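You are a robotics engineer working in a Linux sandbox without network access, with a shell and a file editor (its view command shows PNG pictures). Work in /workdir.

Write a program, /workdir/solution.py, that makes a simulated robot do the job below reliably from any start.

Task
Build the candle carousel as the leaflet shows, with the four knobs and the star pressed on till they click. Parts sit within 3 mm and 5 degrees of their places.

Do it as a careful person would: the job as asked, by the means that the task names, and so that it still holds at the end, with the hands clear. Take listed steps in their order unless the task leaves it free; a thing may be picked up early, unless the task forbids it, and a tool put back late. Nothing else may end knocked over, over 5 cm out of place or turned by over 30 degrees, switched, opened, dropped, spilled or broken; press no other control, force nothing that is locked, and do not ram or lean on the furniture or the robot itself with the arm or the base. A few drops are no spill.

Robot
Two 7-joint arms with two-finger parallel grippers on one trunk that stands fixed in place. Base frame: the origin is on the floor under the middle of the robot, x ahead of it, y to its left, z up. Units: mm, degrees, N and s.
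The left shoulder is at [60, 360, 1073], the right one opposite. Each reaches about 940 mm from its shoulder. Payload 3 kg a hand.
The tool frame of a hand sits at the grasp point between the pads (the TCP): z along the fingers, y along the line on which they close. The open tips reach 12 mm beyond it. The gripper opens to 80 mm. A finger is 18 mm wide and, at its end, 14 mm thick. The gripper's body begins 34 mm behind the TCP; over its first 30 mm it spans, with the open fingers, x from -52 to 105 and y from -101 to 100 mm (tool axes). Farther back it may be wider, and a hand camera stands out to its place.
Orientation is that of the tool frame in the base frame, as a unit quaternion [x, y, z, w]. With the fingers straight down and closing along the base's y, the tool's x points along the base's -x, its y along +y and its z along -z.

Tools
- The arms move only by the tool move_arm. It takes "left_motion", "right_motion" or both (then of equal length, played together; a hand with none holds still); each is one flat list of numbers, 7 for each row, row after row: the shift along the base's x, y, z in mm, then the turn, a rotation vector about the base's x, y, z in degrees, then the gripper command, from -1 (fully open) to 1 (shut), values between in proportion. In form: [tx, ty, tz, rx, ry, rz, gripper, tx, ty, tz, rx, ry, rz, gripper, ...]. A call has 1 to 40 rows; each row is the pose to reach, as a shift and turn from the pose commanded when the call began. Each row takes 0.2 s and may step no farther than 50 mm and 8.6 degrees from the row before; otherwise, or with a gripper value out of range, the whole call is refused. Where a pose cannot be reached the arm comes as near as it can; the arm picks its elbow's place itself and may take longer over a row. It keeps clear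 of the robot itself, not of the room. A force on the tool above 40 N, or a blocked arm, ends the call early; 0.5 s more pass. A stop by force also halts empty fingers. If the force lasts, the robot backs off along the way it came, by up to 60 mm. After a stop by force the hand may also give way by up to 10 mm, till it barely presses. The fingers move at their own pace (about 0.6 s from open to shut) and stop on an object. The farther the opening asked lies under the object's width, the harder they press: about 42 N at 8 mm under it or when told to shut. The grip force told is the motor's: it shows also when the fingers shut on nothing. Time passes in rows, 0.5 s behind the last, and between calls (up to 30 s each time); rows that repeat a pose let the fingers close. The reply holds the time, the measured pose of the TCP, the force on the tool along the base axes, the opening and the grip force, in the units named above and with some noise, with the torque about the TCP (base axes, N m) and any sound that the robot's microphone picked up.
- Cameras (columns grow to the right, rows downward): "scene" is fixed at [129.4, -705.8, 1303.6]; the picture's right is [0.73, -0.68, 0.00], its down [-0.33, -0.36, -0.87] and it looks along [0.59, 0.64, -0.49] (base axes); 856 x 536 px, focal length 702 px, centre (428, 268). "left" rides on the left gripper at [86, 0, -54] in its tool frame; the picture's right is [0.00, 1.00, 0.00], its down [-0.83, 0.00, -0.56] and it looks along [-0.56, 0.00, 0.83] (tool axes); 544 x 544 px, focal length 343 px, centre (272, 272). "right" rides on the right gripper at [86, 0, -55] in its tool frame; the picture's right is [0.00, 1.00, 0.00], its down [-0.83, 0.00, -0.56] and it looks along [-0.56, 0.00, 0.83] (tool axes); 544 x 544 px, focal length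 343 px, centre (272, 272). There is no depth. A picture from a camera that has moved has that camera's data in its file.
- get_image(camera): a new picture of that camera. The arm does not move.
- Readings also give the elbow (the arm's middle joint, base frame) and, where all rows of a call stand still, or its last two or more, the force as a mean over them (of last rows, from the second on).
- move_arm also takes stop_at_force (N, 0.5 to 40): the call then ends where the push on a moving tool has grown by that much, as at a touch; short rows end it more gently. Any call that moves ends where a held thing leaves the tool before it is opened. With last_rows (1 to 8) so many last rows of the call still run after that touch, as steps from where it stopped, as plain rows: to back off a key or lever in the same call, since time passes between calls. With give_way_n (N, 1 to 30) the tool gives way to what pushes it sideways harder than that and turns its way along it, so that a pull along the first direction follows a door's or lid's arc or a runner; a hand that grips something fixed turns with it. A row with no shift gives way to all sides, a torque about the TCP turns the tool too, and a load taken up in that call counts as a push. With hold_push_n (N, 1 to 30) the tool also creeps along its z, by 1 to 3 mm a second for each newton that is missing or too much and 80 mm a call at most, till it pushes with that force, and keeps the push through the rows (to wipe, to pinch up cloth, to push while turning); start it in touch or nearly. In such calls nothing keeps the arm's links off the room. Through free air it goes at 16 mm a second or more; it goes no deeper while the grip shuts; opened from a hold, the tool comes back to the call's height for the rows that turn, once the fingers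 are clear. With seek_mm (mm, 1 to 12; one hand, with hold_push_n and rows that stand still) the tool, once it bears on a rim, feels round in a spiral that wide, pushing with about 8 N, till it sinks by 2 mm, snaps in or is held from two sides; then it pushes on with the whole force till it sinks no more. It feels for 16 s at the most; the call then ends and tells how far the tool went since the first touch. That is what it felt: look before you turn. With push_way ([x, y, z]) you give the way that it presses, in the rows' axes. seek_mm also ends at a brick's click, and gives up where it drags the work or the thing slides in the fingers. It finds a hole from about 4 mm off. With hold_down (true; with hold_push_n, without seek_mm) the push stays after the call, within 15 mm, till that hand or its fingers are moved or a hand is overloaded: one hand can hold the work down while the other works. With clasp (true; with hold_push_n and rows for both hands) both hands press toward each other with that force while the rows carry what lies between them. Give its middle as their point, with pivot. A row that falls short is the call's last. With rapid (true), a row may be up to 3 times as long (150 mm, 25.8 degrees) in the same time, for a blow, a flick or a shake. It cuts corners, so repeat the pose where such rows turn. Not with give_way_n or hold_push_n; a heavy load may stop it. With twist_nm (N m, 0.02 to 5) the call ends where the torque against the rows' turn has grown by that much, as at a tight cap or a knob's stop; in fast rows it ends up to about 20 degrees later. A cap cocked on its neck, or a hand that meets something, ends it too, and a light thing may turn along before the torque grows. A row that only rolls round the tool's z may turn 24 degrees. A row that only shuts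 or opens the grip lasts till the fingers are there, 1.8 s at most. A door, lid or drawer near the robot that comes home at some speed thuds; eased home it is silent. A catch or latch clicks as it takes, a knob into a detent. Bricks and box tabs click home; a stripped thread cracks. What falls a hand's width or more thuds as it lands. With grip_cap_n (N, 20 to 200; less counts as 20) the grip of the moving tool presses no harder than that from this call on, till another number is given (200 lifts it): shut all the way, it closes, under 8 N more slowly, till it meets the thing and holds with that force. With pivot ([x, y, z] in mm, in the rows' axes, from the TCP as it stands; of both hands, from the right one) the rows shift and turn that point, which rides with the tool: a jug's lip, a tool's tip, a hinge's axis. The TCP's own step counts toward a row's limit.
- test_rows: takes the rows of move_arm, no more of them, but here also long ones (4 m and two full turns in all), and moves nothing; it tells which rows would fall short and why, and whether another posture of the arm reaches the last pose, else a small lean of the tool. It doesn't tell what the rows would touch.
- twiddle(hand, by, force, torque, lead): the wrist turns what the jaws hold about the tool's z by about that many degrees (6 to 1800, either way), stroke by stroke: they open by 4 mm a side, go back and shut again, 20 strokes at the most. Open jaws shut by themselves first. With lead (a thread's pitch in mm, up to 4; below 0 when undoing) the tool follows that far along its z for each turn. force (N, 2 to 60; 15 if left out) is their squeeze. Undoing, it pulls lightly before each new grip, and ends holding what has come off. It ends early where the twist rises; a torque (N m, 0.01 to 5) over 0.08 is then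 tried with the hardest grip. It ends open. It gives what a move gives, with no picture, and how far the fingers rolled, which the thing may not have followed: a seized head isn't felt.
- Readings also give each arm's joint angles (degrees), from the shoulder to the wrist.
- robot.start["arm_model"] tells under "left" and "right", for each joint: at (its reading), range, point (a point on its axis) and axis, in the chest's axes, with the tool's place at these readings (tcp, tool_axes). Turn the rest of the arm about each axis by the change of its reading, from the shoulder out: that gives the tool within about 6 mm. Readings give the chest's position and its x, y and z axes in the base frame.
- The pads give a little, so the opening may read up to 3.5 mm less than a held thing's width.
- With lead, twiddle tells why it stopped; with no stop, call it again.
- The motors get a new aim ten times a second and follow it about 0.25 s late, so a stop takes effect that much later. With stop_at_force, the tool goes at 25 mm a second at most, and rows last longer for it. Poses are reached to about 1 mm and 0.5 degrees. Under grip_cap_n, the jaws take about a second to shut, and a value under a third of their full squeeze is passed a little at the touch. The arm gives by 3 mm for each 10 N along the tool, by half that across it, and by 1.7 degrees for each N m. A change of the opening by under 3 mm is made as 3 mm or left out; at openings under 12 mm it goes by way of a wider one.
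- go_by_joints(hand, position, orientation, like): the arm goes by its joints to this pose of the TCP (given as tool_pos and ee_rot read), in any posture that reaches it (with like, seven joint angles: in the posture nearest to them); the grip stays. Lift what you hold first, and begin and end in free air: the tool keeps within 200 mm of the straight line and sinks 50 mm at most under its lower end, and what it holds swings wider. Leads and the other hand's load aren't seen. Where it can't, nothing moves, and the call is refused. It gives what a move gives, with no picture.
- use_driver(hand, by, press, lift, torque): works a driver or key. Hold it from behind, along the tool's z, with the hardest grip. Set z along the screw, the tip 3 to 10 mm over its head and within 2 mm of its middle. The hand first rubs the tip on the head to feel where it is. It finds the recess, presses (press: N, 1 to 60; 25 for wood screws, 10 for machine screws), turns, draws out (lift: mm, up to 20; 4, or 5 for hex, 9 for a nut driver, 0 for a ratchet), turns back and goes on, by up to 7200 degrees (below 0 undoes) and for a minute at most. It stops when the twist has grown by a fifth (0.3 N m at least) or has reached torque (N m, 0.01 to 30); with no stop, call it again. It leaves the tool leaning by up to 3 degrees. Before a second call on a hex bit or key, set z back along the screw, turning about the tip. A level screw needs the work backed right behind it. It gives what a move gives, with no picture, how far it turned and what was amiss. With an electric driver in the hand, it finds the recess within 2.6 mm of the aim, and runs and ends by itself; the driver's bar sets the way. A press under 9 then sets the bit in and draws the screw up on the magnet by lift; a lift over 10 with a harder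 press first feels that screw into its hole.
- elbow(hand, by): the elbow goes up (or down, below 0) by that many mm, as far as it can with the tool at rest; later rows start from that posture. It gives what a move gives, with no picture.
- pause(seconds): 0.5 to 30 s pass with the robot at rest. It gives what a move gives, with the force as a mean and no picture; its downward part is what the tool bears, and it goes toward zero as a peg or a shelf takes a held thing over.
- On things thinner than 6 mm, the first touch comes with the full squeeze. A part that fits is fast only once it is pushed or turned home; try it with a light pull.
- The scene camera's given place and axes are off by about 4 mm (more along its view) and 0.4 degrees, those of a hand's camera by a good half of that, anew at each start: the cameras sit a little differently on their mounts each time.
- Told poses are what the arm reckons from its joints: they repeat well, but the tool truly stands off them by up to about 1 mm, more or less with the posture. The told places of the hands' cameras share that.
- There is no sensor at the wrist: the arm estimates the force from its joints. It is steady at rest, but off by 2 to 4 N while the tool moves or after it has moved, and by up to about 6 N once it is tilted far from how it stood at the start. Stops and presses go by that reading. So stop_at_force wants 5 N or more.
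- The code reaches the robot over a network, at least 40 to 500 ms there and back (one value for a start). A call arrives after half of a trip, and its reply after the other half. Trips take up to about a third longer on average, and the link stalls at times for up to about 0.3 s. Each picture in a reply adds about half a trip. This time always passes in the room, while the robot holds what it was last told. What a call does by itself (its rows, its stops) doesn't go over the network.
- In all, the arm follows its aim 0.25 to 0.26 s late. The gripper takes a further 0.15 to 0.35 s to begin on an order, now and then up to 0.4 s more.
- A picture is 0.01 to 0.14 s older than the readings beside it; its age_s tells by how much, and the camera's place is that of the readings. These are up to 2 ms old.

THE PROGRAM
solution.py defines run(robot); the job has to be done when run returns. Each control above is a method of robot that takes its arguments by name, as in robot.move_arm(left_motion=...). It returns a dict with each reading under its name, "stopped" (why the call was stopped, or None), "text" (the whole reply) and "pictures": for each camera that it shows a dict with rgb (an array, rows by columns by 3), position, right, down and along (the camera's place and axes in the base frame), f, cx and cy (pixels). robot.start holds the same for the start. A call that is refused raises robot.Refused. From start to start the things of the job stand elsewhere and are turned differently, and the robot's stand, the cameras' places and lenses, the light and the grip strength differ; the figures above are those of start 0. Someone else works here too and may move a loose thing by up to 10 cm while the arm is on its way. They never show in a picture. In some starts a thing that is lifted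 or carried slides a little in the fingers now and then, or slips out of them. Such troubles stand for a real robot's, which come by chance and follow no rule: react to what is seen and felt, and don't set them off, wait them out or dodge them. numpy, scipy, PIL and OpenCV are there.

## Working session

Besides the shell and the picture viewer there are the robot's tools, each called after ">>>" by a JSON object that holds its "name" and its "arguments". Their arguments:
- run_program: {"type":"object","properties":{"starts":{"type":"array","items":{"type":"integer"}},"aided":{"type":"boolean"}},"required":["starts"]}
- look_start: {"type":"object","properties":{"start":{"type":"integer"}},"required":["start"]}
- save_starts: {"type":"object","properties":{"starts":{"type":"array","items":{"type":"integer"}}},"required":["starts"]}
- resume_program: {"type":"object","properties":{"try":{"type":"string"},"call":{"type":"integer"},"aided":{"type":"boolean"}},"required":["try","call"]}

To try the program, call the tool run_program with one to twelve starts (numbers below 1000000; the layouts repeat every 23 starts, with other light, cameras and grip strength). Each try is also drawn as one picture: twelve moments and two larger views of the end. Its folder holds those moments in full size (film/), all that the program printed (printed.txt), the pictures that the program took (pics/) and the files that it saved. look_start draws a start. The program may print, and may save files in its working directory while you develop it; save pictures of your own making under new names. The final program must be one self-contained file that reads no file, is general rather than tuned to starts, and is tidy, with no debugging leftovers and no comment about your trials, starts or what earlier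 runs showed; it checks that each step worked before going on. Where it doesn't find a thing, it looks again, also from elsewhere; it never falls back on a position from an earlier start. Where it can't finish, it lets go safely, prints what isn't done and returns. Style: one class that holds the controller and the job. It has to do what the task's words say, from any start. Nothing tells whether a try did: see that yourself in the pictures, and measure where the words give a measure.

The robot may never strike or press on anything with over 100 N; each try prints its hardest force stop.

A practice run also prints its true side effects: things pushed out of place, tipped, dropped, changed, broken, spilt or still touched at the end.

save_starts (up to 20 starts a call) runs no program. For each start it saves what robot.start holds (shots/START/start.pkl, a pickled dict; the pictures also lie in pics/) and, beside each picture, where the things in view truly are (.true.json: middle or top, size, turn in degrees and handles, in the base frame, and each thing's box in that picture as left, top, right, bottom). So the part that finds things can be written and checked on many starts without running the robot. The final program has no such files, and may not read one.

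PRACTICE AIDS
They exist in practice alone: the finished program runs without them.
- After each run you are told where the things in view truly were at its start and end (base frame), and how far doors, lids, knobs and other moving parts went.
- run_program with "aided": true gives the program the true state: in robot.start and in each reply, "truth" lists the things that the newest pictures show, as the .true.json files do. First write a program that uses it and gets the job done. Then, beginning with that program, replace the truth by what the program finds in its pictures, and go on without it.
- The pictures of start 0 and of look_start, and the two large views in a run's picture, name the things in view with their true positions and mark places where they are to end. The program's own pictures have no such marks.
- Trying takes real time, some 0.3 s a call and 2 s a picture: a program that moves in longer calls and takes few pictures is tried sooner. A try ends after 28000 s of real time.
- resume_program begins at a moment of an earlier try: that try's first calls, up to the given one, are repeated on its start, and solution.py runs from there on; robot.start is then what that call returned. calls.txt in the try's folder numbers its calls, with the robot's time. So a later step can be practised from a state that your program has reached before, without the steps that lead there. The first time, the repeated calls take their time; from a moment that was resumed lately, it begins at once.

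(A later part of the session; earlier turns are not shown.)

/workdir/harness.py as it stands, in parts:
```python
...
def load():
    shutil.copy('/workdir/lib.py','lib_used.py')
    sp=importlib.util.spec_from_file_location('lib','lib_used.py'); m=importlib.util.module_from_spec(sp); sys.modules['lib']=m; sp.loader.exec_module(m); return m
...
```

View /workdir/runs/056_start105/film.png

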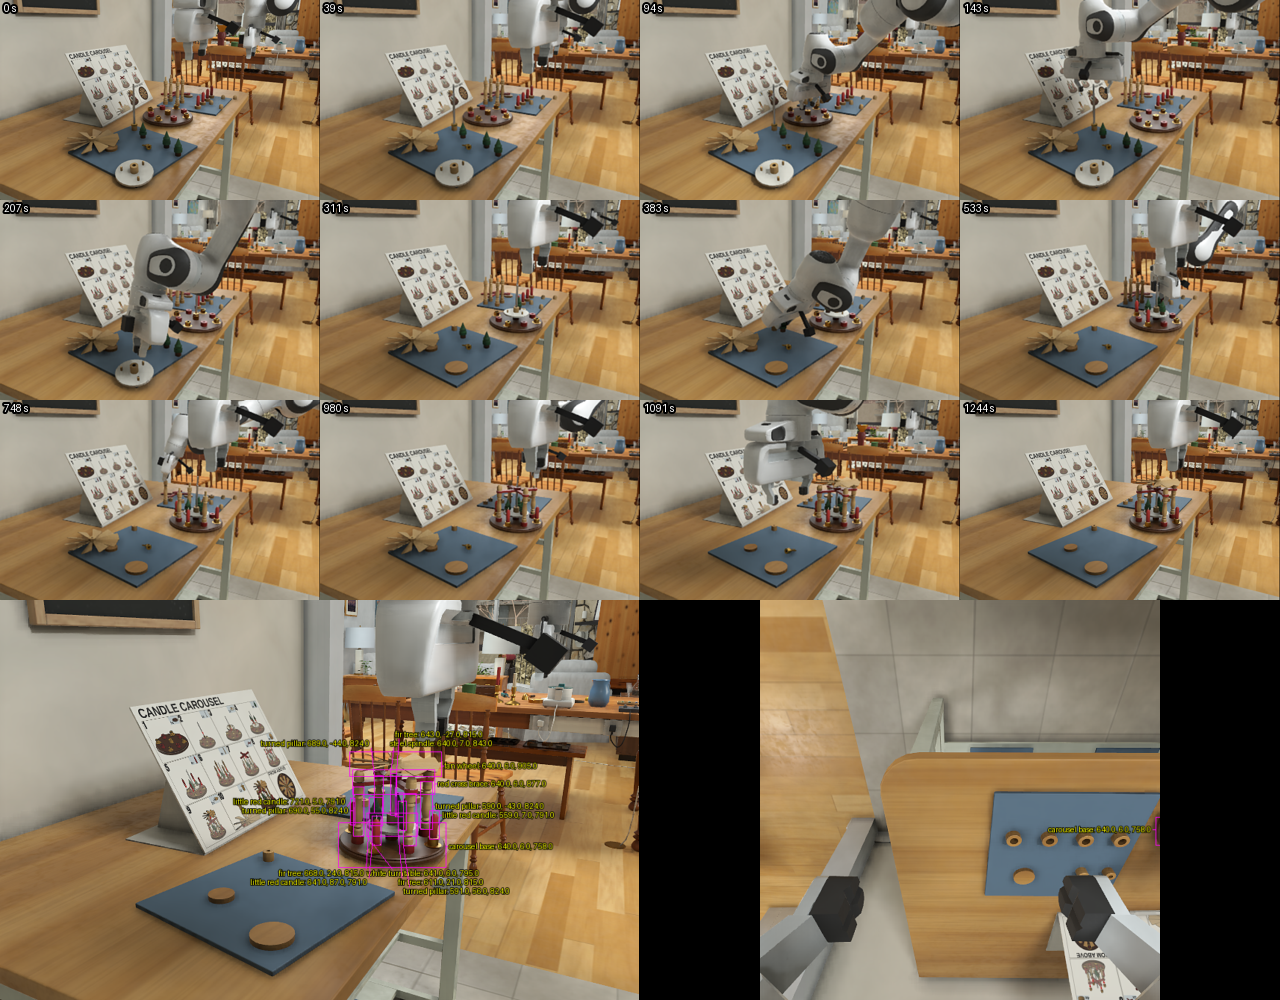

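```bash
cd /workdir && cat > fin.py <<'E'
import sys,glob,cv2,numpy as np
run=sys.argv[1]; tiles=[]
for d in sorted(glob.glob(f'runs/{run}_start*'),key=lambda d:int(d.split('start')[1])):
    p=sorted(glob.glob(d+'/pics/*.png'),key=lambda f:int(f.split('/')[-1].split('_')[0]))[-1]
    a=cv2.imread(p)[100:544,50:494]; a=cv2.resize(a,(400,400),interpolation=cv2.INTER_AREA)
    cv2.putText(a,d.split('start')[1],(5,22),0,0.7,(0,255,255),2); tiles.append(a)
while len(tiles)%4: tiles.append(np.zeros_like(tiles[0]))
cv2.imwrite('v/fin.png',np.vstack([np.hstack(tiles[i:i+4]) for i in range(0,len(tiles),4)]))
tiles=[]
for d in sorted(glob.glob(f'runs/{run}_start*'),key=lambda d:int(d.split('start')[1])):
    a=cv2.imread(sorted(glob.glob(d+'/film/11*.png'))[-1]); a=cv2.resize(a,(560,350),interpolation=cv2.INTER_AREA)
    cv2.putText(a,d.split('start')[1],(5,22),0,0.7,(0,255,255),2); tiles.append(a)
while len(tiles)%3: tiles.append(np.zeros_like(tiles[0]))
cv2.imwrite('v/fin2.png',np.vstack([np.hstack(tiles[i:i+3]) for i in range(0,len(tiles),3)]))
E
python fin.py 056
```

```text
(no output)
```

View /workdir/v/fin.png

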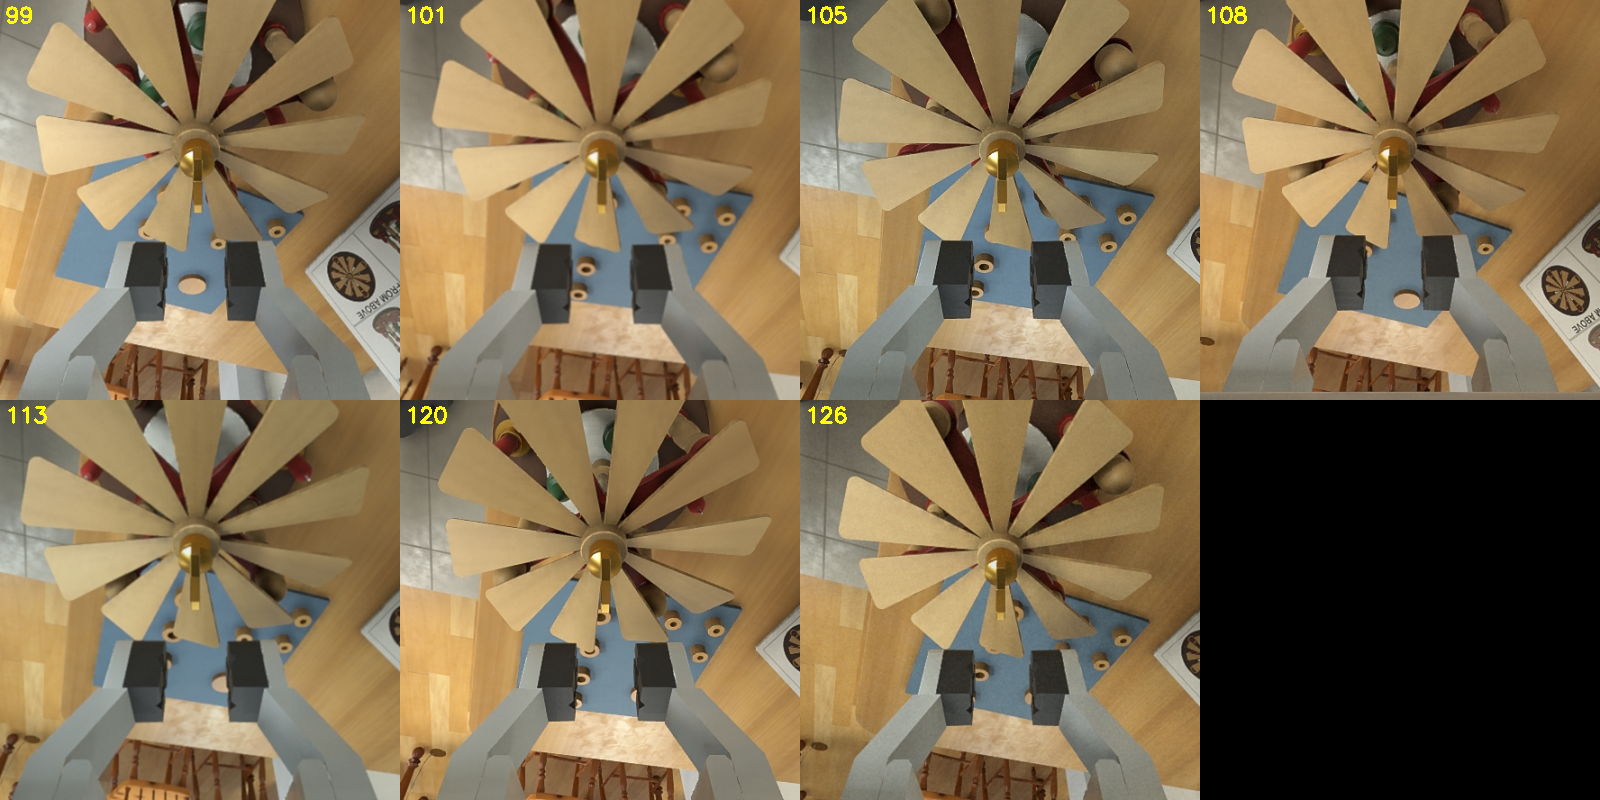

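>>> {"name": "run_program", "arguments": {"starts": [119,123,127,130,132,137,139]}}

```text
start 119: the program ran to its end; ended at 1218 s after 489 calls; force stops 0; side effects: none; picture: runs/057_start119/film.png
truly, at the start (base frame, mm): carousel base middle [788.0, 60.0, 758.0], turned -99.0 degrees; steel spindle middle [882.0, 249.0, 833.0], turned -87.0 degrees; white turntable middle [631.0, 464.0, 763.0], turned 47.0 degrees; fir tree middle [749.0, 231.0, 775.0], turned 23.0 degrees; fir tree middle [652.0, 286.0, 775.0], turned 170.0 degrees; fir tree middle [766.0, 280.0, 775.0], turned 170.0 degrees; turned pillar middle [885.0, -110.0, 814.0], turned -90.0 degrees; turned pillar middle [885.0, -165.0, 814.0], turned -90.0 degrees; turned pillar middle [825.0, -110.0, 814.0], turned -90.0 degrees; turned pillar middle [825.0, -165.0, 814.0], turned -90.0 degrees; red cross brace middle [910.0, -319.0, 756.0], turned 26.0 degrees; little red candle middle [730.0, -120.0, 778.0], turned -90.0 degrees; little red candle middle [730.0, -186.0, 778.0], turned -90.0 degrees; little red candle middle [730.0, -252.0, 778.0], turned -90.0 degrees; little red candle middle [730.0, -318.0, 778.0], turned -90.0 degrees; fan wheel middle [826.0, 399.0, 767.0], turned -87.0 degrees
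truly, at the end (base frame, mm): carousel base middle [687.0, 61.0, 758.0], turned -99.0 degrees; white turntable middle [687.0, 62.0, 795.0], turned 143.0 degrees; fir tree middle [654.0, 66.0, 815.0], turned -15.0 degrees; fir tree middle [706.0, 88.0, 815.0], turned 41.0 degrees; turned pillar middle [630.0, 20.0, 824.0], turned -68.0 degrees; turned pillar middle [645.0, 117.0, 824.0], turned -99.0 degrees; turned pillar middle [743.0, 102.0, 824.0], turned -129.0 degrees; turned pillar middle [728.0, 4.0, 824.0], turned -55.0 degrees; red cross brace middle [686.0, 61.0, 877.0], turned 36.0 degrees; little red candle middle [699.0, 141.0, 791.0], turned -144.0 degrees; little red candle middle [674.0, -19.0, 791.0], turned -67.0 degrees; little red candle middle [607.0, 74.0, 791.0], turned -70.0 degrees; fan wheel middle [687.0, 61.0, 905.0], turned -142.0 degrees; pillar knob middle [645.0, 117.0, 888.0], turned -118.0 degrees; pillar knob middle [630.0, 19.0, 889.0], turned -42.0 degrees; pillar knob middle [743.0, 102.0, 888.0], turned 86.0 degrees
The carousel is built.

start 123: the program ran to its end; ended at 1496 s after 545 calls; force stops 0; side effects: none; picture: runs/057_start123/film.png
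truly, at the start (base frame, mm): carousel base middle [691.0, 62.0, 758.0], turned -92.0 degrees; steel spindle middle [810.0, 261.0, 833.0], turned -88.0 degrees; white turntable middle [581.0, 426.0, 768.0], turned 135.0 degrees; fir tree middle [688.0, 185.0, 755.0], turned -11.0 degrees; fir tree middle [584.0, 318.0, 775.0], turned 131.0 degrees; fir tree middle [645.0, 222.0, 775.0], turned 2.0 degrees; turned pillar middle [872.0, -115.0, 814.0], turned -96.0 degrees; turned pillar middle [867.0, -169.0, 814.0], turned -96.0 degrees; turned pillar middle [812.0, -109.0, 814.0], turned -96.0 degrees; turned pillar middle [807.0, -164.0, 814.0], turned -96.0 degrees; red cross brace middle [811.0, -281.0, 764.0], turned -51.0 degrees; little red candle middle [717.0, -110.0, 778.0], turned -96.0 degrees; little red candle middle [710.0, -175.0, 778.0], turned -96.0 degrees; little red candle middle [704.0, -241.0, 778.0], turned -96.0 degrees; little red candle middle [698.0, -307.0, 778.0], turned -96.0 degrees; fan wheel middle [838.0, 447.0, 759.0], turned 110.0 degrees
truly, at the end (base frame, mm): carousel base middle [640.0, 62.0, 758.0], turned -93.0 degrees; white turntable middle [641.0, 62.0, 795.0], turned -95.0 degrees; fir tree middle [608.0, 65.0, 815.0], turned 16.0 degrees; fir tree middle [659.0, 89.0, 815.0], turned 7.0 degrees; turned pillar middle [588.0, 15.0, 824.0], turned -82.0 degrees; turned pillar middle [593.0, 113.0, 824.0], turned -95.0 degrees; turned pillar middle [687.0, 10.0, 824.0], turned -39.0 degrees; turned pillar middle [692.0, 109.0, 824.0], turned -41.0 degrees; red cross brace middle [640.0, 61.0, 877.0], turned -48.0 degrees; little red candle middle [637.0, -19.0, 791.0], turned -68.0 degrees; little red candle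 middle [560.0, 65.0, 791.0], turned -68.0 degrees; little red candle middle [644.0, 143.0, 791.0], turned 20.0 degrees; fan wheel middle [640.0, 62.0, 905.0], turned 44.0 degrees; pillar knob middle [588.0, 14.0, 889.0], turned 40.0 degrees; pillar knob middle [692.0, 109.0, 888.0], turned -45.0 degrees; pillar knob middle [593.0, 113.0, 888.0], turned 146.0 degrees
Hitch: the knob has been moved
The carousel is built.

start 127: the program ran to its end; ended at 1338 s after 544 calls; force stops 0; side effects: none; picture: runs/057_start127/film.png
truly, at the start (base frame, mm): carousel base middle [737.0, 20.0, 758.0], turned -103.0 degrees; steel spindle middle [817.0, 203.0, 833.0], turned -95.0 degrees; white turntable middle [593.0, 384.0, 763.0], turned 16.0 degrees; fir tree middle [770.0, 202.0, 775.0], turned 146.0 degrees; fir tree middle [609.0, 265.0, 775.0], turned 61.0 degrees; fir tree middle [702.0, 159.0, 753.0], turned -112.0 degrees; turned pillar middle [835.0, -157.0, 814.0], turned -88.0 degrees; turned pillar middle [837.0, -212.0, 814.0], turned -88.0 degrees; turned pillar middle [775.0, -159.0, 814.0], turned -88.0 degrees; turned pillar middle [777.0, -214.0, 814.0], turned -88.0 degrees; red cross brace middle [835.0, -361.0, 761.0], turned -39.0 degrees; little red candle middle [681.0, -173.0, 778.0], turned -88.0 degrees; little red candle middle [683.0, -239.0, 778.0], turned -88.0 degrees; little red candle middle [686.0, -305.0, 778.0], turned -88.0 degrees; little red candle middle [688.0, -371.0, 778.0], turned -88.0 degrees; fan wheel middle [858.0, 391.0, 759.0], turned -144.0 degrees
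truly, at the end (base frame, mm): carousel base middle [641.0, 20.0, 758.0], turned -104.0 degrees; steel spindle middle [641.0, 21.0, 843.0], turned -111.0 degrees; white turntable middle [641.0, 21.0, 795.0], turned 61.0 degrees; fir tree middle [641.0, 54.0, 815.0], turned 74.0 degrees; fir tree middle [670.0, 5.0, 815.0], turned 124.0 degrees; fir tree middle [613.0, 4.0, 815.0], turned 112.0 degrees; turned pillar middle [581.0, -17.0, 824.0], turned -70.0 degrees; turned pillar middle [678.0, -40.0, 824.0], turned -53.0 degrees; turned pillar middle [604.0, 80.0, 824.0], turned -24.0 degrees; turned pillar middle [700.0, 56.0, 824.0], turned -23.0 degrees; red cross brace middle [641.0, 20.0, 877.0], turned 32.0 degrees; little red candle middle [562.0, 39.0, 791.0], turned -70.0 degrees; little red candle middle [660.0, 99.0, 791.0], turned -70.0 degrees; little red candle middle [720.0, 1.0, 791.0], turned -56.0 degrees; little red candle middle [622.0, -58.0, 791.0], turned -56.0 degrees; fan wheel middle [641.0, 21.0, 905.0], turned 125.0 degrees
Hitch: the turntable slipped out of the hand
The carousel is built.

start 130: the program ran to its end; ended at 2174 s after 928 calls; force stops 0; side effects: none; picture: runs/057_start130/film.png
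truly, at the start (base frame, mm): carousel base middle [735.0, 110.0, 758.0], turned -90.0 degrees; steel spindle middle [830.0, 286.0, 833.0], turned -89.0 degrees; white turntable middle [582.0, 506.0, 762.0], turned -58.0 degrees; fir tree middle [603.0, 298.0, 775.0], turned -82.0 degrees; fir tree middle [686.0, 216.0, 756.0], turned -174.0 degrees; fir tree middle [697.0, 355.0, 775.0], turned -4.0 degrees; turned pillar middle [851.0, -62.0, 814.0], turned -87.0 degrees; turned pillar middle [853.0, -117.0, 814.0], turned -87.0 degrees; turned pillar middle [791.0, -65.0, 814.0], turned -87.0 degrees; turned pillar middle [793.0, -120.0, 814.0], turned -87.0 degrees; red cross brace middle [814.0, -236.0, 764.0], turned -42.0 degrees; little red candle middle [696.0, -79.0, 778.0], turned -87.0 degrees; little red candle middle [700.0, -145.0, 778.0], turned -87.0 degrees; little red candle middle [703.0, -211.0, 778.0], turned -87.0 degrees; little red candle middle [706.0, -277.0, 778.0], turned -87.0 degrees; fan wheel middle [828.0, 523.0, 759.0], turned -144.0 degrees
truly, at the end (base frame, mm): carousel base middle [630.0, 122.0, 758.0], turned -101.0 degrees; steel spindle middle [630.0, 121.0, 843.0], turned -113.0 degrees; white turntable middle [630.0, 121.0, 795.0], turned -149.0 degrees; fir tree middle [614.0, 92.0, 815.0], turned -77.0 degrees; fir tree middle [663.0, 121.0, 815.0], turned -146.0 degrees; fir tree middle [614.0, 149.0, 815.0], turned -79.0 degrees; turned pillar middle [572.0, 83.0, 824.0], turned 63.0 degrees; turned pillar middle [592.0, 180.0, 824.0], turned -101.0 degrees; turned pillar middle [689.0, 160.0, 824.0], turned -66.0 degrees; turned pillar middle [669.0, 64.0, 824.0], turned -58.0 degrees; red cross brace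 middle [630.0, 122.0, 877.0], turned -57.0 degrees; little red candle middle [710.0, 105.0, 791.0], turned -97.0 degrees; little red candle middle [646.0, 201.0, 791.0], turned -99.0 degrees; little red candle middle [551.0, 137.0, 791.0], turned -68.0 degrees; little red candle middle [615.0, 43.0, 791.0], turned -39.0 degrees; fan wheel middle [828.0, 523.0, 759.0], turned -144.0 degrees
Hitch: the turntable slipped out of the hand
Hitch: the knob has been moved
Hitch: the knob is not where it was
Hitch: the knob has turned in the hand
Hitch: the knob did not come between the fingers
Hitch: there is no way to take the knob
Hitch: there is no way to take the knob
Hitch: there is no way to take the knob
Hitch: there is no way to take the knob
Hitch: there is no way to take the knob
Hitch: there is no way to take the knob
Hitch: there is no way to take the knob
Hitch: there is no way to take the knob
Hitch: there is no way to take the knob
Hitch: there is no way to take the knob
Not done: knob, fan, star

start 132: the program ran to its end; ended at 1975 s after 802 calls; force stops 0; side effects: carousel knob2 on the floor; picture: runs/057_start132/film.png
truly, at the start (base frame, mm): carousel base middle [722.0, 3.0, 758.0], turned -89.0 degrees; steel spindle middle [805.0, 171.0, 833.0], turned -97.0 degrees; white turntable middle [625.0, 394.0, 769.0], turned 18.0 degrees; fir tree middle [581.0, 306.0, 775.0], turned 15.0 degrees; fir tree middle [682.0, 291.0, 775.0], turned -9.0 degrees; fir tree middle [705.0, 120.0, 756.0], turned 142.0 degrees; turned pillar middle [841.0, -161.0, 814.0], turned -91.0 degrees; turned pillar middle [841.0, -216.0, 814.0], turned -91.0 degrees; turned pillar middle [781.0, -160.0, 814.0], turned -91.0 degrees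; turned pillar middle [781.0, -215.0, 814.0], turned -91.0 degrees; red cross brace middle [794.0, -332.0, 764.0], turned -46.0 degrees; little red candle middle [686.0, -169.0, 778.0], turned -91.0 degrees; little red candle middle [685.0, -235.0, 778.0], turned -91.0 degrees; little red candle middle [685.0, -301.0, 778.0], turned -91.0 degrees; little red candle middle [684.0, -367.0, 778.0], turned -91.0 degrees; fan wheel middle [834.0, 352.0, 759.0], turned 59.0 degrees
truly, at the end (base frame, mm): carousel base middle [641.0, 3.0, 758.0], turned -89.0 degrees; steel spindle middle [641.0, 3.0, 843.0], turned -130.0 degrees; white turntable middle [641.0, 2.0, 795.0], turned 16.0 degrees; fir tree middle [650.0, -29.0, 815.0], turned 62.0 degrees; fir tree middle [664.0, 26.0, 815.0], turned -145.0 degrees; fir tree middle [609.0, 10.0, 815.0], turned 174.0 degrees; turned pillar middle [592.0, -48.0, 824.0], turned -73.0 degrees; turned pillar middle [590.0, 51.0, 824.0], turned -106.0 degrees; turned pillar middle [691.0, -46.0, 824.0], turned -14.0 degrees; turned pillar middle [689.0, 53.0, 824.0], turned -15.0 degrees; red cross brace middle [640.0, 2.0, 877.0], turned -44.0 degrees; little red candle middle [642.0, -79.0, 791.0], turned -54.0 degrees; little red candle middle [560.0, 1.0, 791.0], turned -72.0 degrees; little red candle middle [722.0, 4.0, 791.0], turned -60.0 degrees; little red candle middle [639.0, 84.0, 791.0], turned -45.0 degrees; fan wheel middle [676.0, 406.0, 759.0], turned 81.0 degrees
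Hitch: the knob is not in its seat
Hitch: the knob has been moved
Hitch: the knob has been moved
Hitch: the knob has been moved
Hitch: the knob did not come between the fingers
Hitch: there is no way to take the knob
Hitch: the knob is not where it was
Hitch: there is no way to take the knob
Hitch: the knob is not where it was
Hitch: the knob has been moved
Not done: knob, fan, star

start 137: the program ran to its end; ended at 1316 s after 524 calls; force stops 0; side effects: none; picture: runs/057_start137/film.png
truly, at the start (base frame, mm): carousel base middle [732.0, 118.0, 758.0], turned -88.0 degrees; steel spindle middle [814.0, 275.0, 833.0], turned -90.0 degrees; white turntable middle [583.0, 427.0, 765.0], turned -127.0 degrees; fir tree middle [820.0, 374.0, 775.0], turned -62.0 degrees; fir tree middle [657.0, 539.0, 767.0], turned 164.0 degrees; fir tree middle [902.0, 260.0, 753.0], turned -69.0 degrees; turned pillar middle [861.0, -62.0, 814.0], turned -93.0 degrees; turned pillar middle [858.0, -117.0, 814.0], turned -93.0 degrees; turned pillar middle [801.0, -59.0, 814.0], turned -93.0 degrees; turned pillar middle [798.0, -114.0, 814.0], turned -93.0 degrees; red cross brace middle [806.0, -231.0, 764.0], turned -48.0 degrees; little red candle middle [706.0, -63.0, 778.0], turned -93.0 degrees; little red candle middle [702.0, -129.0, 778.0], turned -93.0 degrees; little red candle middle [698.0, -195.0, 778.0], turned -93.0 degrees; little red candle middle [694.0, -261.0, 778.0], turned -93.0 degrees; fan wheel middle [788.0, 524.0, 758.0], turned -92.0 degrees
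truly, at the end (base frame, mm): carousel base middle [640.0, 118.0, 758.0], turned -89.0 degrees; steel spindle middle [640.0, 118.0, 843.0], turned -144.0 degrees; white turntable middle [640.0, 118.0, 795.0], turned -41.0 degrees; fir tree middle [618.0, 93.0, 815.0], turned -30.0 degrees; fir tree middle [672.0, 111.0, 815.0], turned -29.0 degrees; fir tree middle [629.0, 149.0, 815.0], turned -165.0 degrees; turned pillar middle [592.0, 67.0, 824.0], turned -74.0 degrees; turned pillar middle [590.0, 166.0, 824.0], turned -95.0 degrees; turned pillar middle [691.0, 70.0, 824.0], turned -31.0 degrees; turned pillar middle [688.0, 168.0, 824.0], turned -122.0 degrees; red cross brace middle [640.0, 118.0, 877.0], turned -43.0 degrees; little red candle middle [638.0, 199.0, 791.0], turned -122.0 degrees; little red candle middle [642.0, 37.0, 791.0], turned -61.0 degrees; little red candle middle [559.0, 116.0, 791.0], turned -48.0 degrees; fan wheel middle [640.0, 118.0, 905.0], turned -166.0 degrees; pillar knob middle [590.0, 166.0, 888.0], turned 61.0 degrees
The carousel is built.

start 139: the program ran to its end; ended at 1232 s after 482 calls; force stops 0; side effects: none; picture: runs/057_start139/film.png
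truly, at the start (base frame, mm): carousel base middle [711.0, -75.0, 758.0], turned -90.0 degrees; steel spindle middle [833.0, 91.0, 833.0], turned -88.0 degrees; white turntable middle [601.0, 253.0, 767.0], turned 100.0 degrees; fir tree middle [667.0, 166.0, 775.0], turned 41.0 degrees; fir tree middle [535.0, 65.0, 752.0], turned 90.0 degrees; fir tree middle [792.0, 106.0, 775.0], turned 36.0 degrees; turned pillar middle [835.0, -260.0, 814.0], turned -90.0 degrees; turned pillar middle [835.0, -315.0, 814.0], turned -90.0 degrees; turned pillar middle [775.0, -260.0, 814.0], turned -90.0 degrees; turned pillar middle [775.0, -315.0, 814.0], turned -90.0 degrees; red cross brace middle [827.0, -458.0, 762.0], turned 132.0 degrees; little red candle middle [680.0, -270.0, 778.0], turned -90.0 degrees; little red candle middle [680.0, -336.0, 778.0], turned -90.0 degrees; little red candle middle [680.0, -402.0, 778.0], turned -90.0 degrees; little red candle middle [680.0, -468.0, 778.0], turned -90.0 degrees; fan wheel middle [839.0, 297.0, 759.0], turned 50.0 degrees
truly, at the end (base frame, mm): carousel base middle [641.0, -74.0, 758.0], turned -90.0 degrees; steel spindle middle [641.0, -74.0, 843.0], turned -103.0 degrees; white turntable middle [641.0, -74.0, 795.0], turned 95.0 degrees; fir tree middle [627.0, -104.0, 815.0], turned 47.0 degrees; fir tree middle [622.0, -47.0, 815.0], turned -128.0 degrees; fir tree middle [674.0, -72.0, 815.0], turned -37.0 degrees; turned pillar middle [592.0, -124.0, 824.0], turned -76.0 degrees; turned pillar middle [591.0, -25.0, 824.0], turned -120.0 degrees; turned pillar middle [691.0, -123.0, 824.0], turned -90.0 degrees; turned pillar middle [690.0, -25.0, 824.0], turned -2.0 degrees; red cross brace middle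 [640.0, -74.0, 877.0], turned 135.0 degrees; little red candle middle [641.0, 7.0, 791.0], turned -45.0 degrees; little red candle middle [722.0, -74.0, 791.0], turned -60.0 degrees; little red candle middle [560.0, -75.0, 791.0], turned -60.0 degrees; little red candle middle [642.0, -155.0, 791.0], turned -30.0 degrees; fan wheel middle [641.0, -74.0, 905.0], turned -19.0 degrees
The carousel is built.
```

```bash
cd /workdir; cat harness.py; cat runs/057_start130/printed.txt | head -20; tail -3 runs/057_start130/calls.txt; ls runs/057_start130/pics | tail -4; cat runs/057_start130/pics/$(ls runs/057_start130/pics | grep json | tail -1)
```

```text
"""dev wrapper: logs calls, fits and views of lib.Carousel"""
import os
os.environ['OMP_NUM_THREADS']='1'; os.environ['OPENBLAS_NUM_THREADS']='1'
import sys, gzip, json, pickle, time, traceback, shutil, importlib.util
import numpy as np, cv2
cv2.setNumThreads(1)
MAXH=int(open('/workdir/maxh.txt').read())
def load():
    shutil.copy('/workdir/lib.py','lib_used.py')
    sp=importlib.util.spec_from_file_location('lib','lib_used.py'); m=importlib.util.module_from_spec(sp); sys.modules['lib']=m; sp.loader.exec_module(m); return m
def ps(L,p): return '(%.1f %.1f %.1f | t%.1f az%.0f yaw%.1f)'%(*p[:3,3],L.angle(p[:3,2],L.UP),L.heading(p[:3,2]),L.heading(p[:3,0]))
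class Spy:
    def __init__(s,robot,log,L): s.r=robot; s.start=robot.start; s.Refused=robot.Refused; s.log=log; s.n=0; s.truth=None; s.L=L
    def __getattr__(s,name):
        f=getattr(s.r,name)
        def call(**kw):
            s.n+=1
            try: r=f(**kw)
            except s.r.Refused as e: s.log('  #%d REFUSED %s %s'%(s.n,name,e)); raise
            if name=='get_image': s.truth=r.get('truth'); return r
            pass
            h='left' if 'left_motion' in kw or kw.get('hand')=='left' else 'right'
            if h+'_tool_pos' not in r: s.log('  #%d %s %s'%(s.n,name,r['text'])); return r
            std=('tool_pos','ee_rot','_force','torque','width','angles','elbow',"z of",'position','axes','mean force')
            ex={k:v for k,v in r.items() if not k.endswith(std) and not k.startswith('stop') and k not in('text','time_s','truth','pictures')}
            m=kw.get(h+'_motion',[0]*7); o={k:v for k,v in kw.items() if not k.endswith('_motion')}
            s.log('  #%d %.0fs %s n%d d(%.1f %.1f %.1f)%s -> %s F%s w%.1f j%s %s %s'%(s.n,r['time_s'],h[0],len(m)//7,*m[-7:-4],o or '',r[h+'_tool_pos'],r[h+'_force'],r[h+'_grip_width'],[round(a) for a in r[h+'_joint angles']],r['stopped'] or '',ex or ''))
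            return r
        return call
def number(): return int(os.getcwd().split('start')[-1].split('/')[0]) if 'start' in os.getcwd() else 0
def make(robot):
    L=load(); out=open('log.txt','w'); t0=time.time(); stack=[]
    def log(t): out.write(t+'\n'); out.flush()
    spy=Spy(robot,log,L); C=L.Carousel; dump=open('views.pkl','wb'); count=[0]; hitches=[0]; fits=[]
    def short(a):
        if isinstance(a,np.ndarray): return ps(L,a) if a.shape==(4,4) else str(np.round(a,1))
        if hasattr(a,'name'): return a.name
        if hasattr(a,'kind'): return a.kind+ps(L,a.pose)
        if hasattr(a,'style'): return 'move[%.1f arm%d seat%s open%d pick%s put%s]'%(a.cost,a.arm,a.seat,a.style.opening,ps(L,a.start@a.style.grasp),ps(L,a.goal@a.style.grasp))
        if hasattr(a,'cost'): return 'nomove'
        if isinstance(a,(str,int,float,bool,np.bool_)) or a is None: return str(a)
        return '.'
    def wrap(name):
        f=getattr(C,name)
        def g(self,*a,**k):
            if name=='advance':
                os.makedirs('states',exist_ok=True); log('STATE call %d'%spy.n)
                with gzip.open('states/%d.pkl'%spy.n,'wb',1) as f_: pickle.dump(dict({k:v for k,v in vars(self).items() if k not in('robot','log','reading','holders') and not callable(v)},holders=[([k for k in L.PARTS if L.PARTS[k].holder is s][0],p) for s,p in self.holders],reading={k:v for k,v in self.reading.items() if k not in('pictures','truth')}),f_)
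            log('%s> %s %s  [%.0f]'%(' '*len(stack),name,' '.join(map(short,a)),time.time()-t0)); stack.append(name)
            if name=='free_hands':
                hitches[0]+=1
                if hitches[0]>MAXH+1: raise KeyError('too many hitches')
            n0=len(fits)
            try: r=f(self,*a,**k)
            except Exception as e:
                log('!! %s: %r'%(name,e))
                if not isinstance(e,RuntimeError): log(traceback.format_exc())
                raise
            finally:
                stack.pop()
                if name=='follow_base' and fits: log(fits[-1][1])
                elif name in('overhang','gauge_upright','measure_held','stands_at','follow_turntable','measure_seat') and fits: log(max(fits)[1])
                elif name in('pick',) and fits:
                    log(fits[0][1])
                    if fits[1:]: log(max(fits[1:])[1])
                del fits[:]
            if name=='take_stock':
                for t in self.things: log('   stock %s seat %s'%(short(t),t.seat))
                pickle.dump(('stock',[(t.kind,t.pose,t.seat) for t in self.things],self.ground),dump)
            elif name=='inspect': log('   = '+short(a[0]))
            elif r is not None and not hasattr(r,'name') and short(r)!='.': log('%s< %s %s'%(' '*len(stack),name,short(r)))
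            return r
        setattr(C,name,g)
    for n in ('search_carousel','take_stock','inspect','measure_held','follow_base','measure_seat','stands_at','check_seat','press_on_top','seat_part','push','free_hands','clear_lane','working_place','pick','set_down','insert','press','plan_for','advance','draw_base_near','recover','let_go','look_at','clear_way','shove','follow_turntable','bring_out','overhang','gauge_upright'):
        if hasattr(C,n): wrap(n)
    fit=L.fit
    def fit2(shape,start,views,*a,**k):
        r=fit(shape,start,views,*a,**k)
        if sys._getframe(1).f_code.co_name in('gauge_upright','follow_base','measure_held','measure_seat','stands_at','pick','<genexpr>') and stack and stack[-1] in('overhang','gauge_upright','measure_held','measure_seat','stands_at','pick','follow_base','follow_turntable'):
            fits.append((r.score,'     fit %s %.2f/%.0f %s d%s'%(stack[-1],r.share,r.seen,ps(L,r.pose),np.round(r.pose[:3,3]-start[:3,3],1))))
        return r
    L.fit=fit2
    st=C.still_there
    def still(self,thing,views):
        if thing.seat is not None and len(views)==1:
            m=L.apply(thing.pose,L.PARTS[thing.kind].shape.middle); r=L.measure(thing.kind,thing.pose,L.best_views(views,m,4),L.beside(self.placed(thing),m))
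            if r.share<0.36 and r.seen>40: log('     review %s %.2f/%d'%(short(thing),r.share,r.seen))
        return st(self,thing,views)
    C.still_there=still
    lg=C.let_go
    def let_go(self,hand):
        held=hand.held; r=lg(self,hand)
        if held.kind=='pillar' and 'seat_part' in stack:
            v=self.look(hand); s=v.tool@held.pose; pads=L.inverse(held.pose)[:3,3]
            f_=fit(L.PARTS['pillar'].shape,L.set_upright(s),[v],(2,2,2,0.01,0.01,0.01),self.placed(),(7,4,2,1))
            log('     RELEASE true overhang %s share %.2f'%(np.round((L.apply(s,pads)-L.apply(f_.pose,pads))[:2],1),f_.share))
        return r
    C.let_go=let_go
    vo=C.view_of; seen=set()
    def view_of(self,hand,pic):
        v=vo(self,hand,pic)
        if hand.balance:
            pickle.dump(('view',dict(i=count[0],call=spy.n,hand=hand.name,png=cv2.imencode('.png',v.rgb)[1],pic={k:x for k,x in pic.items() if k!='rgb'},pose=v.pose,tool=v.tool,w=self.width(hand),balance=hand.balance,stack=list(stack),truth=spy.truth,
                things=[(t.kind,t.pose,t.seat) for t in self.things],held=hand.held and (hand.held.kind,hand.held.pose))),dump); dump.flush()
            if 'take_stock' not in stack:
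                log('    view %d %s'%(count[0],ps(L,v.tool)))
            count[0]+=1
        return v
    C.view_of=view_of
    if robot.start.get('time_s',0)>1:
        run_,call=json.load(open('/workdir/resume.json')); c=C.__new__(C); vars(c).update(pickle.load(gzip.open('/workdir/runs/%s/states/%d.pkl'%(run_,call)))); c.robot=spy; spy.n=call
        c.holders=[(L.PARTS[k].holder,p) for k,p in c.holders]; ts=c.take_stock; first=[1]
        c.take_stock=lambda: first.pop() if first else ts(); c.unchecked=c.unchecked or []; c.snapped=False; c.resumed=True; c.tried=[]; vars(c).setdefault('early_moves',0); c.misses=0; [vars(t).setdefault('home',True) for t in c.things]
    else: c=C(spy)
    c.log=log
    return L,c
def run(robot):
    L,c=make(robot)
    try:
        if (getattr(c,'resumed',0) or 4600<=number()<4800) and os.path.exists('/workdir/exp.py'):
            g=dict(vars(L),ps=lambda p:ps(L,p),NUMBER=number()); exec(open('/workdir/exp.py').read(),g); g['experiment'](c)
        else: c.build()
    except Exception: c.log(traceback.format_exc()); print(traceback.format_exc()[-90:])
def scout(robot):
    """survey, then close looks at the small parts"""
    L,c=make(robot); c.take_stock()
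    for t in c.all_of('knob')+c.all_of('star')+[t for t in c.all_of('tree') if t.pose[2,2]<0.7]:
        try: c.inspect(t)
        except RuntimeError as e: pass
full=run
def run(robot):
    s=int(os.getcwd().split('start')[-1].split('/')[0]) if 'start' in os.getcwd() else 0
    try: (scout if 2300<=s<2323 else full)(robot)
    except Exception: print(traceback.format_exc()[-600:])
Hitch: the turntable slipped out of the hand
Hitch: the knob has been moved
Hitch: the knob is not where it was
Hitch: the knob has turned in the hand
Hitch: the knob did not come between the fingers
Hitch: there is no way to take the knob
Hitch: there is no way to take the knob
Hitch: there is no way to take the knob
Hitch: there is no way to take the knob
Hitch: there is no way to take the knob
Hitch: there is no way to take the knob
Hitch: there is no way to take the knob
Hitch: there is no way to take the knob
Hitch: there is no way to take the knob
Hitch: there is no way to take the knob
Not done: knob, fan, star
926 2159.8 s move_arm
927 2159.8 s get_image
928 2173.6 s move_arm
986_left.json
986_left.png
989_left.json
989_left.png
{"position": [539.4, 404.0, 848.1], "right": [0.866, 0.4999, 0.0024], "down": [0.413, -0.7181, 0.5601], "along": [0.2818, -0.4841, -0.8284], "f": 343.1, "cx": 272.0, "cy": 272.0, "age_s": 0.045}
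```

View /workdir/runs/057_start130/film.png

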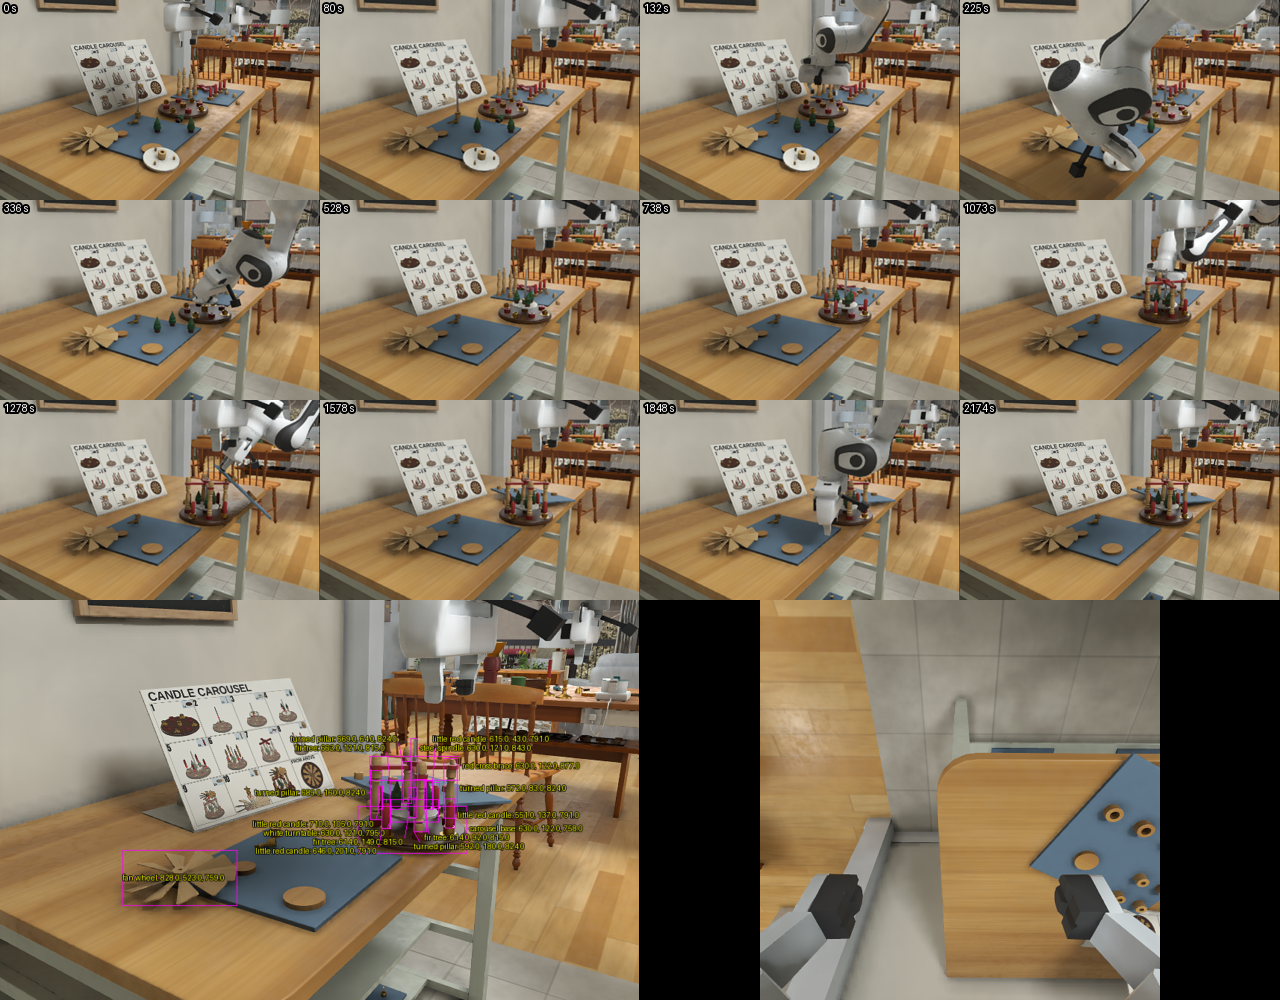

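View /workdir/runs/057_start132/film.png

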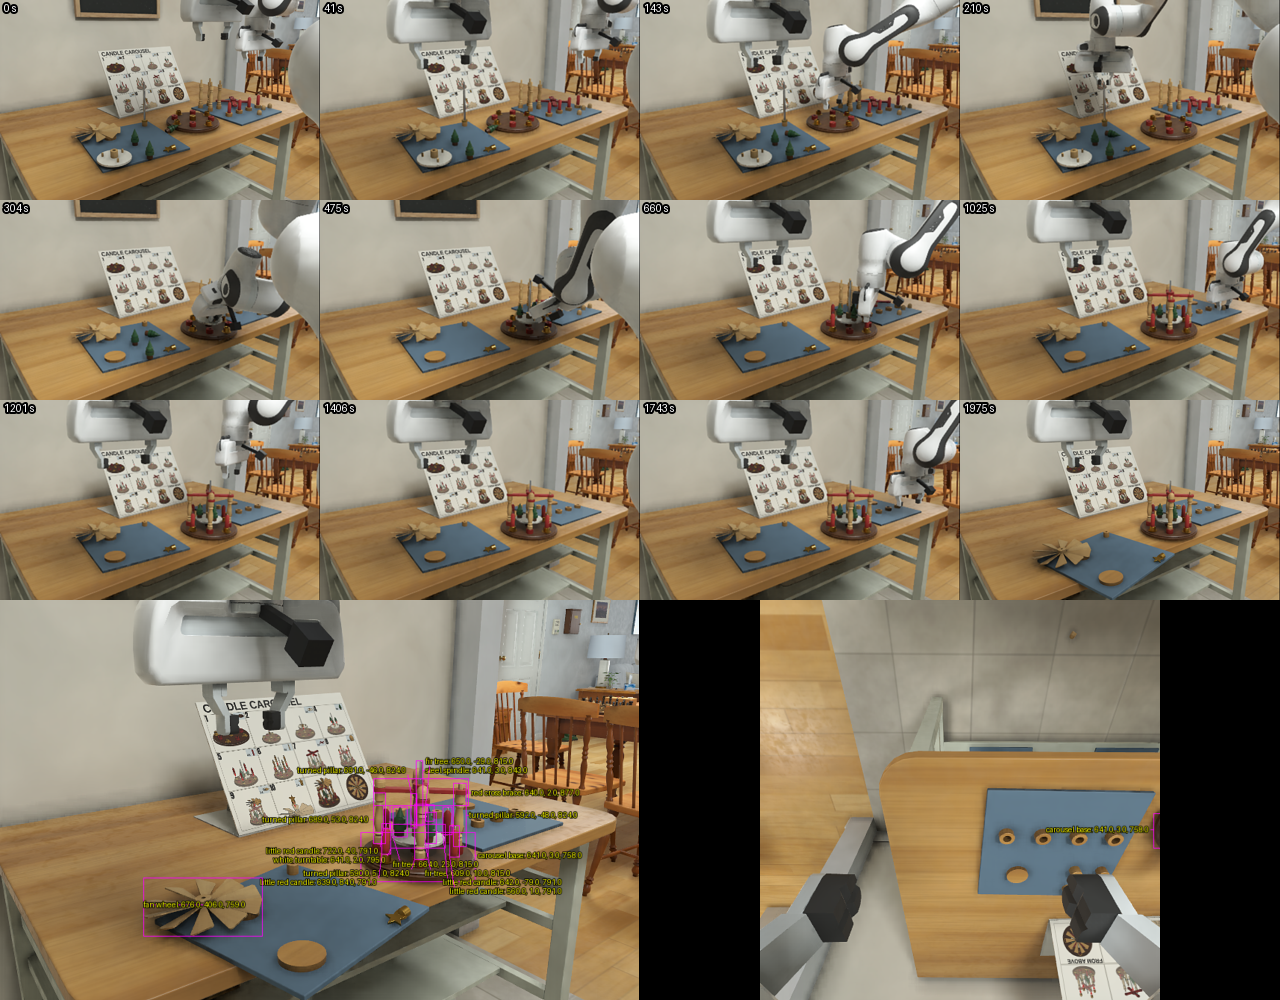

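```bash
cd /workdir && cat > pv.py <<'E'
"""montage of a real run's pictures: pv.py RUN size idx..."""
import sys,glob,cv2,json,numpy as np
run=sys.argv[1]; S=int(sys.argv[2]); tiles=[]
fs=sorted(glob.glob(f'runs/{run}/pics/*.png'),key=lambda f:int(f.split('/')[-1].split('_')[0]))
fs=[f for f in fs if not f.split('/')[-1].startswith('000')]
times=[l.split() for l in open(f'runs/{run}/calls.txt') if 'get_image' in l]
def sel():
    for a in sys.argv[3:]:
        if '-' in a: x,y=a.split('-'); yield from range(int(x),int(y)+1)
        else: yield int(a)
if S==0:
    for i in sel():
        j=json.load(open(fs[i][:-3]+'json')); print(i,fs[i].split('/')[-1],'call',times[i][0],times[i][1],j['position'],np.round(j['along'],2))
    print(len(fs),len(times)); sys.exit()
for i in sel():
    a=cv2.resize(cv2.imread(fs[i]),(S,S),interpolation=cv2.INTER_AREA)
    cv2.putText(a,f'{i} c{times[i][0]} {times[i][1]}s',(3,16),0,0.55,(0,255,255),2); tiles.append(a)
n=max(1600//S,1); n=min(n,len(tiles))
while len(tiles)%n: tiles.append(np.zeros_like(tiles[0]))
cv2.imwrite('v/m.png',np.vstack([np.hstack(tiles[i:i+n]) for i in range(0,len(tiles),n)]))
E
python pv.py 057_start132 0 110-150; python pv.py 057_start132 320 112-131
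```

```text
110 415_right.png call 369 928.6 [537.8, -297.5, 845.8] [ 0.55  0.1  -0.83]
111 421_right.png call 375 941.5 [617.3, 10.9, 984.7] [ 0.49  0.29 -0.82]
112 427_right.png call 381 955.8 [617.1, 9.9, 991.2] [ 0.48  0.27 -0.83]
113 429_right.png call 383 966.4 [607.8, -481.2, 879.0] [ 0.28  0.49 -0.83]
114 432_right.png call 385 970.6 [567.9, -384.5, 879.5] [ 0.54 -0.14 -0.83]
115 434_right.png call 387 976.3 [589.0, -467.0, 848.0] [ 0.4   0.39 -0.83]
116 440_right.png call 393 989.1 [694.5, -131.2, 984.4] [-0.01  0.56 -0.83]
117 446_right.png call 399 1003.6 [693.6, -131.7, 988.3] [-0.01  0.56 -0.83]
118 448_right.png call 401 1013.0 [609.0, -433.1, 880.1] [ 0.28  0.49 -0.83]
119 450_right.png call 403 1017.1 [569.5, -337.2, 879.5] [ 0.55 -0.14 -0.82]
120 452_right.png call 405 1021.2 [566.0, -351.3, 841.9] [ 0.57 -0.05 -0.82]
121 459_right.png call 411 1034.1 [592.9, -32.8, 983.7] [-0.01  0.56 -0.83]
122 465_right.png call 417 1047.6 [591.5, -35.7, 987.7] [-0.01  0.58 -0.82]
123 467_right.png call 419 1053.7 [704.4, -114.2, 871.7] [ 0.54  0.15 -0.83]
124 469_right.png call 421 1058.4 [786.4, -198.9, 850.4] [-0.    0.72 -0.69]
125 471_right.png call 423 1069.1 [703.2, -110.2, 856.9] [ 0.55  0.12 -0.83]
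126 477_right.png call 428 1081.0 [538.8, -159.4, 851.8] [ 0.49 -0.28 -0.82]
127 482_right.png call 433 1091.5 [529.1, -202.2, 877.1] [ 0.56 -0.   -0.83]
128 484_right.png call 435 1095.6 [592.0, -284.4, 876.5] [ 0.15  0.54 -0.83]
129 488_right.png call 439 1105.1 [522.1, -157.8, 838.7] [ 0.81 -0.39 -0.43]
130 496_right.png call 447 1123.8 [593.7, -59.8, 1027.4] [-0.01  0.43 -0.9 ]
131 501_right.png call 452 1134.4 [593.3, -59.8, 1045.2] [-0.01  0.4  -0.92]
132 505_right.png call 455 1144.5 [593.4, -135.5, 1006.5] [-0.    0.57 -0.82]
133 507_right.png call 457 1148.6 [510.1, -72.2, 1006.6] [ 0.54  0.15 -0.83]
134 510_left.png call 460 1156.8 [484.5, 491.4, 1043.8] [ 0.57 -0.   -0.82]
135 512_left.png call 462 1159.9 [637.0, 512.7, 1044.2] [ 0.54 -0.14 -0.83]
136 514_left.png call 464 1163.2 [635.0, 290.8, 1045.0] [ 0.56  0.   -0.83]
137 516_left.png call 466 1166.3 [484.9, 290.9, 1044.0] [ 0.56  0.   -0.83]
138 518_left.png call 468 1169.6 [485.3, 76.8, 1043.8] [ 0.56  0.1  -0.82]
139 520_left.png call 470 1172.7 [634.2, 90.4, 1044.3] [ 0.57  0.01 -0.82]
140 523_right.png call 473 1180.5 [485.4, -429.6, 1044.2] [ 0.56 -0.   -0.83]
141 525_right.png call 475 1183.4 [638.7, -451.8, 1043.7] [ 0.55  0.15 -0.82]
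142 527_right.png call 477 1186.7 [634.7, -230.2, 1043.5] [ 0.57  0.   -0.82]
143 529_right.png call 479 1189.6 [485.1, -229.5, 1044.0] [ 0.57 -0.   -0.82]
144 531_right.png call 481 1192.8 [486.8, -14.5, 1043.9] [ 0.56 -0.09 -0.83]
145 533_right.png call 483 1195.7 [635.4, -30.2, 1044.4] [ 0.56  0.   -0.83]
146 536_right.png call 485 1201.2 [510.0, -69.6, 1007.3] [ 0.55  0.14 -0.82]
147 538_right.png call 487 1205.3 [592.9, -134.0, 1008.2] [-0.    0.56 -0.83]
148 541_left.png call 490 1222.4 [752.0, 265.5, 862.1] [ 0.36 -0.62 -0.69]
149 543_left.png call 492 1226.3 [696.0, 171.0, 861.9] [ 0.73 -0.   -0.69]
150 545_left.png call 494 1239.1 [716.9, 223.1, 784.5] [ 0.8  -0.47 -0.37]
287 287
```

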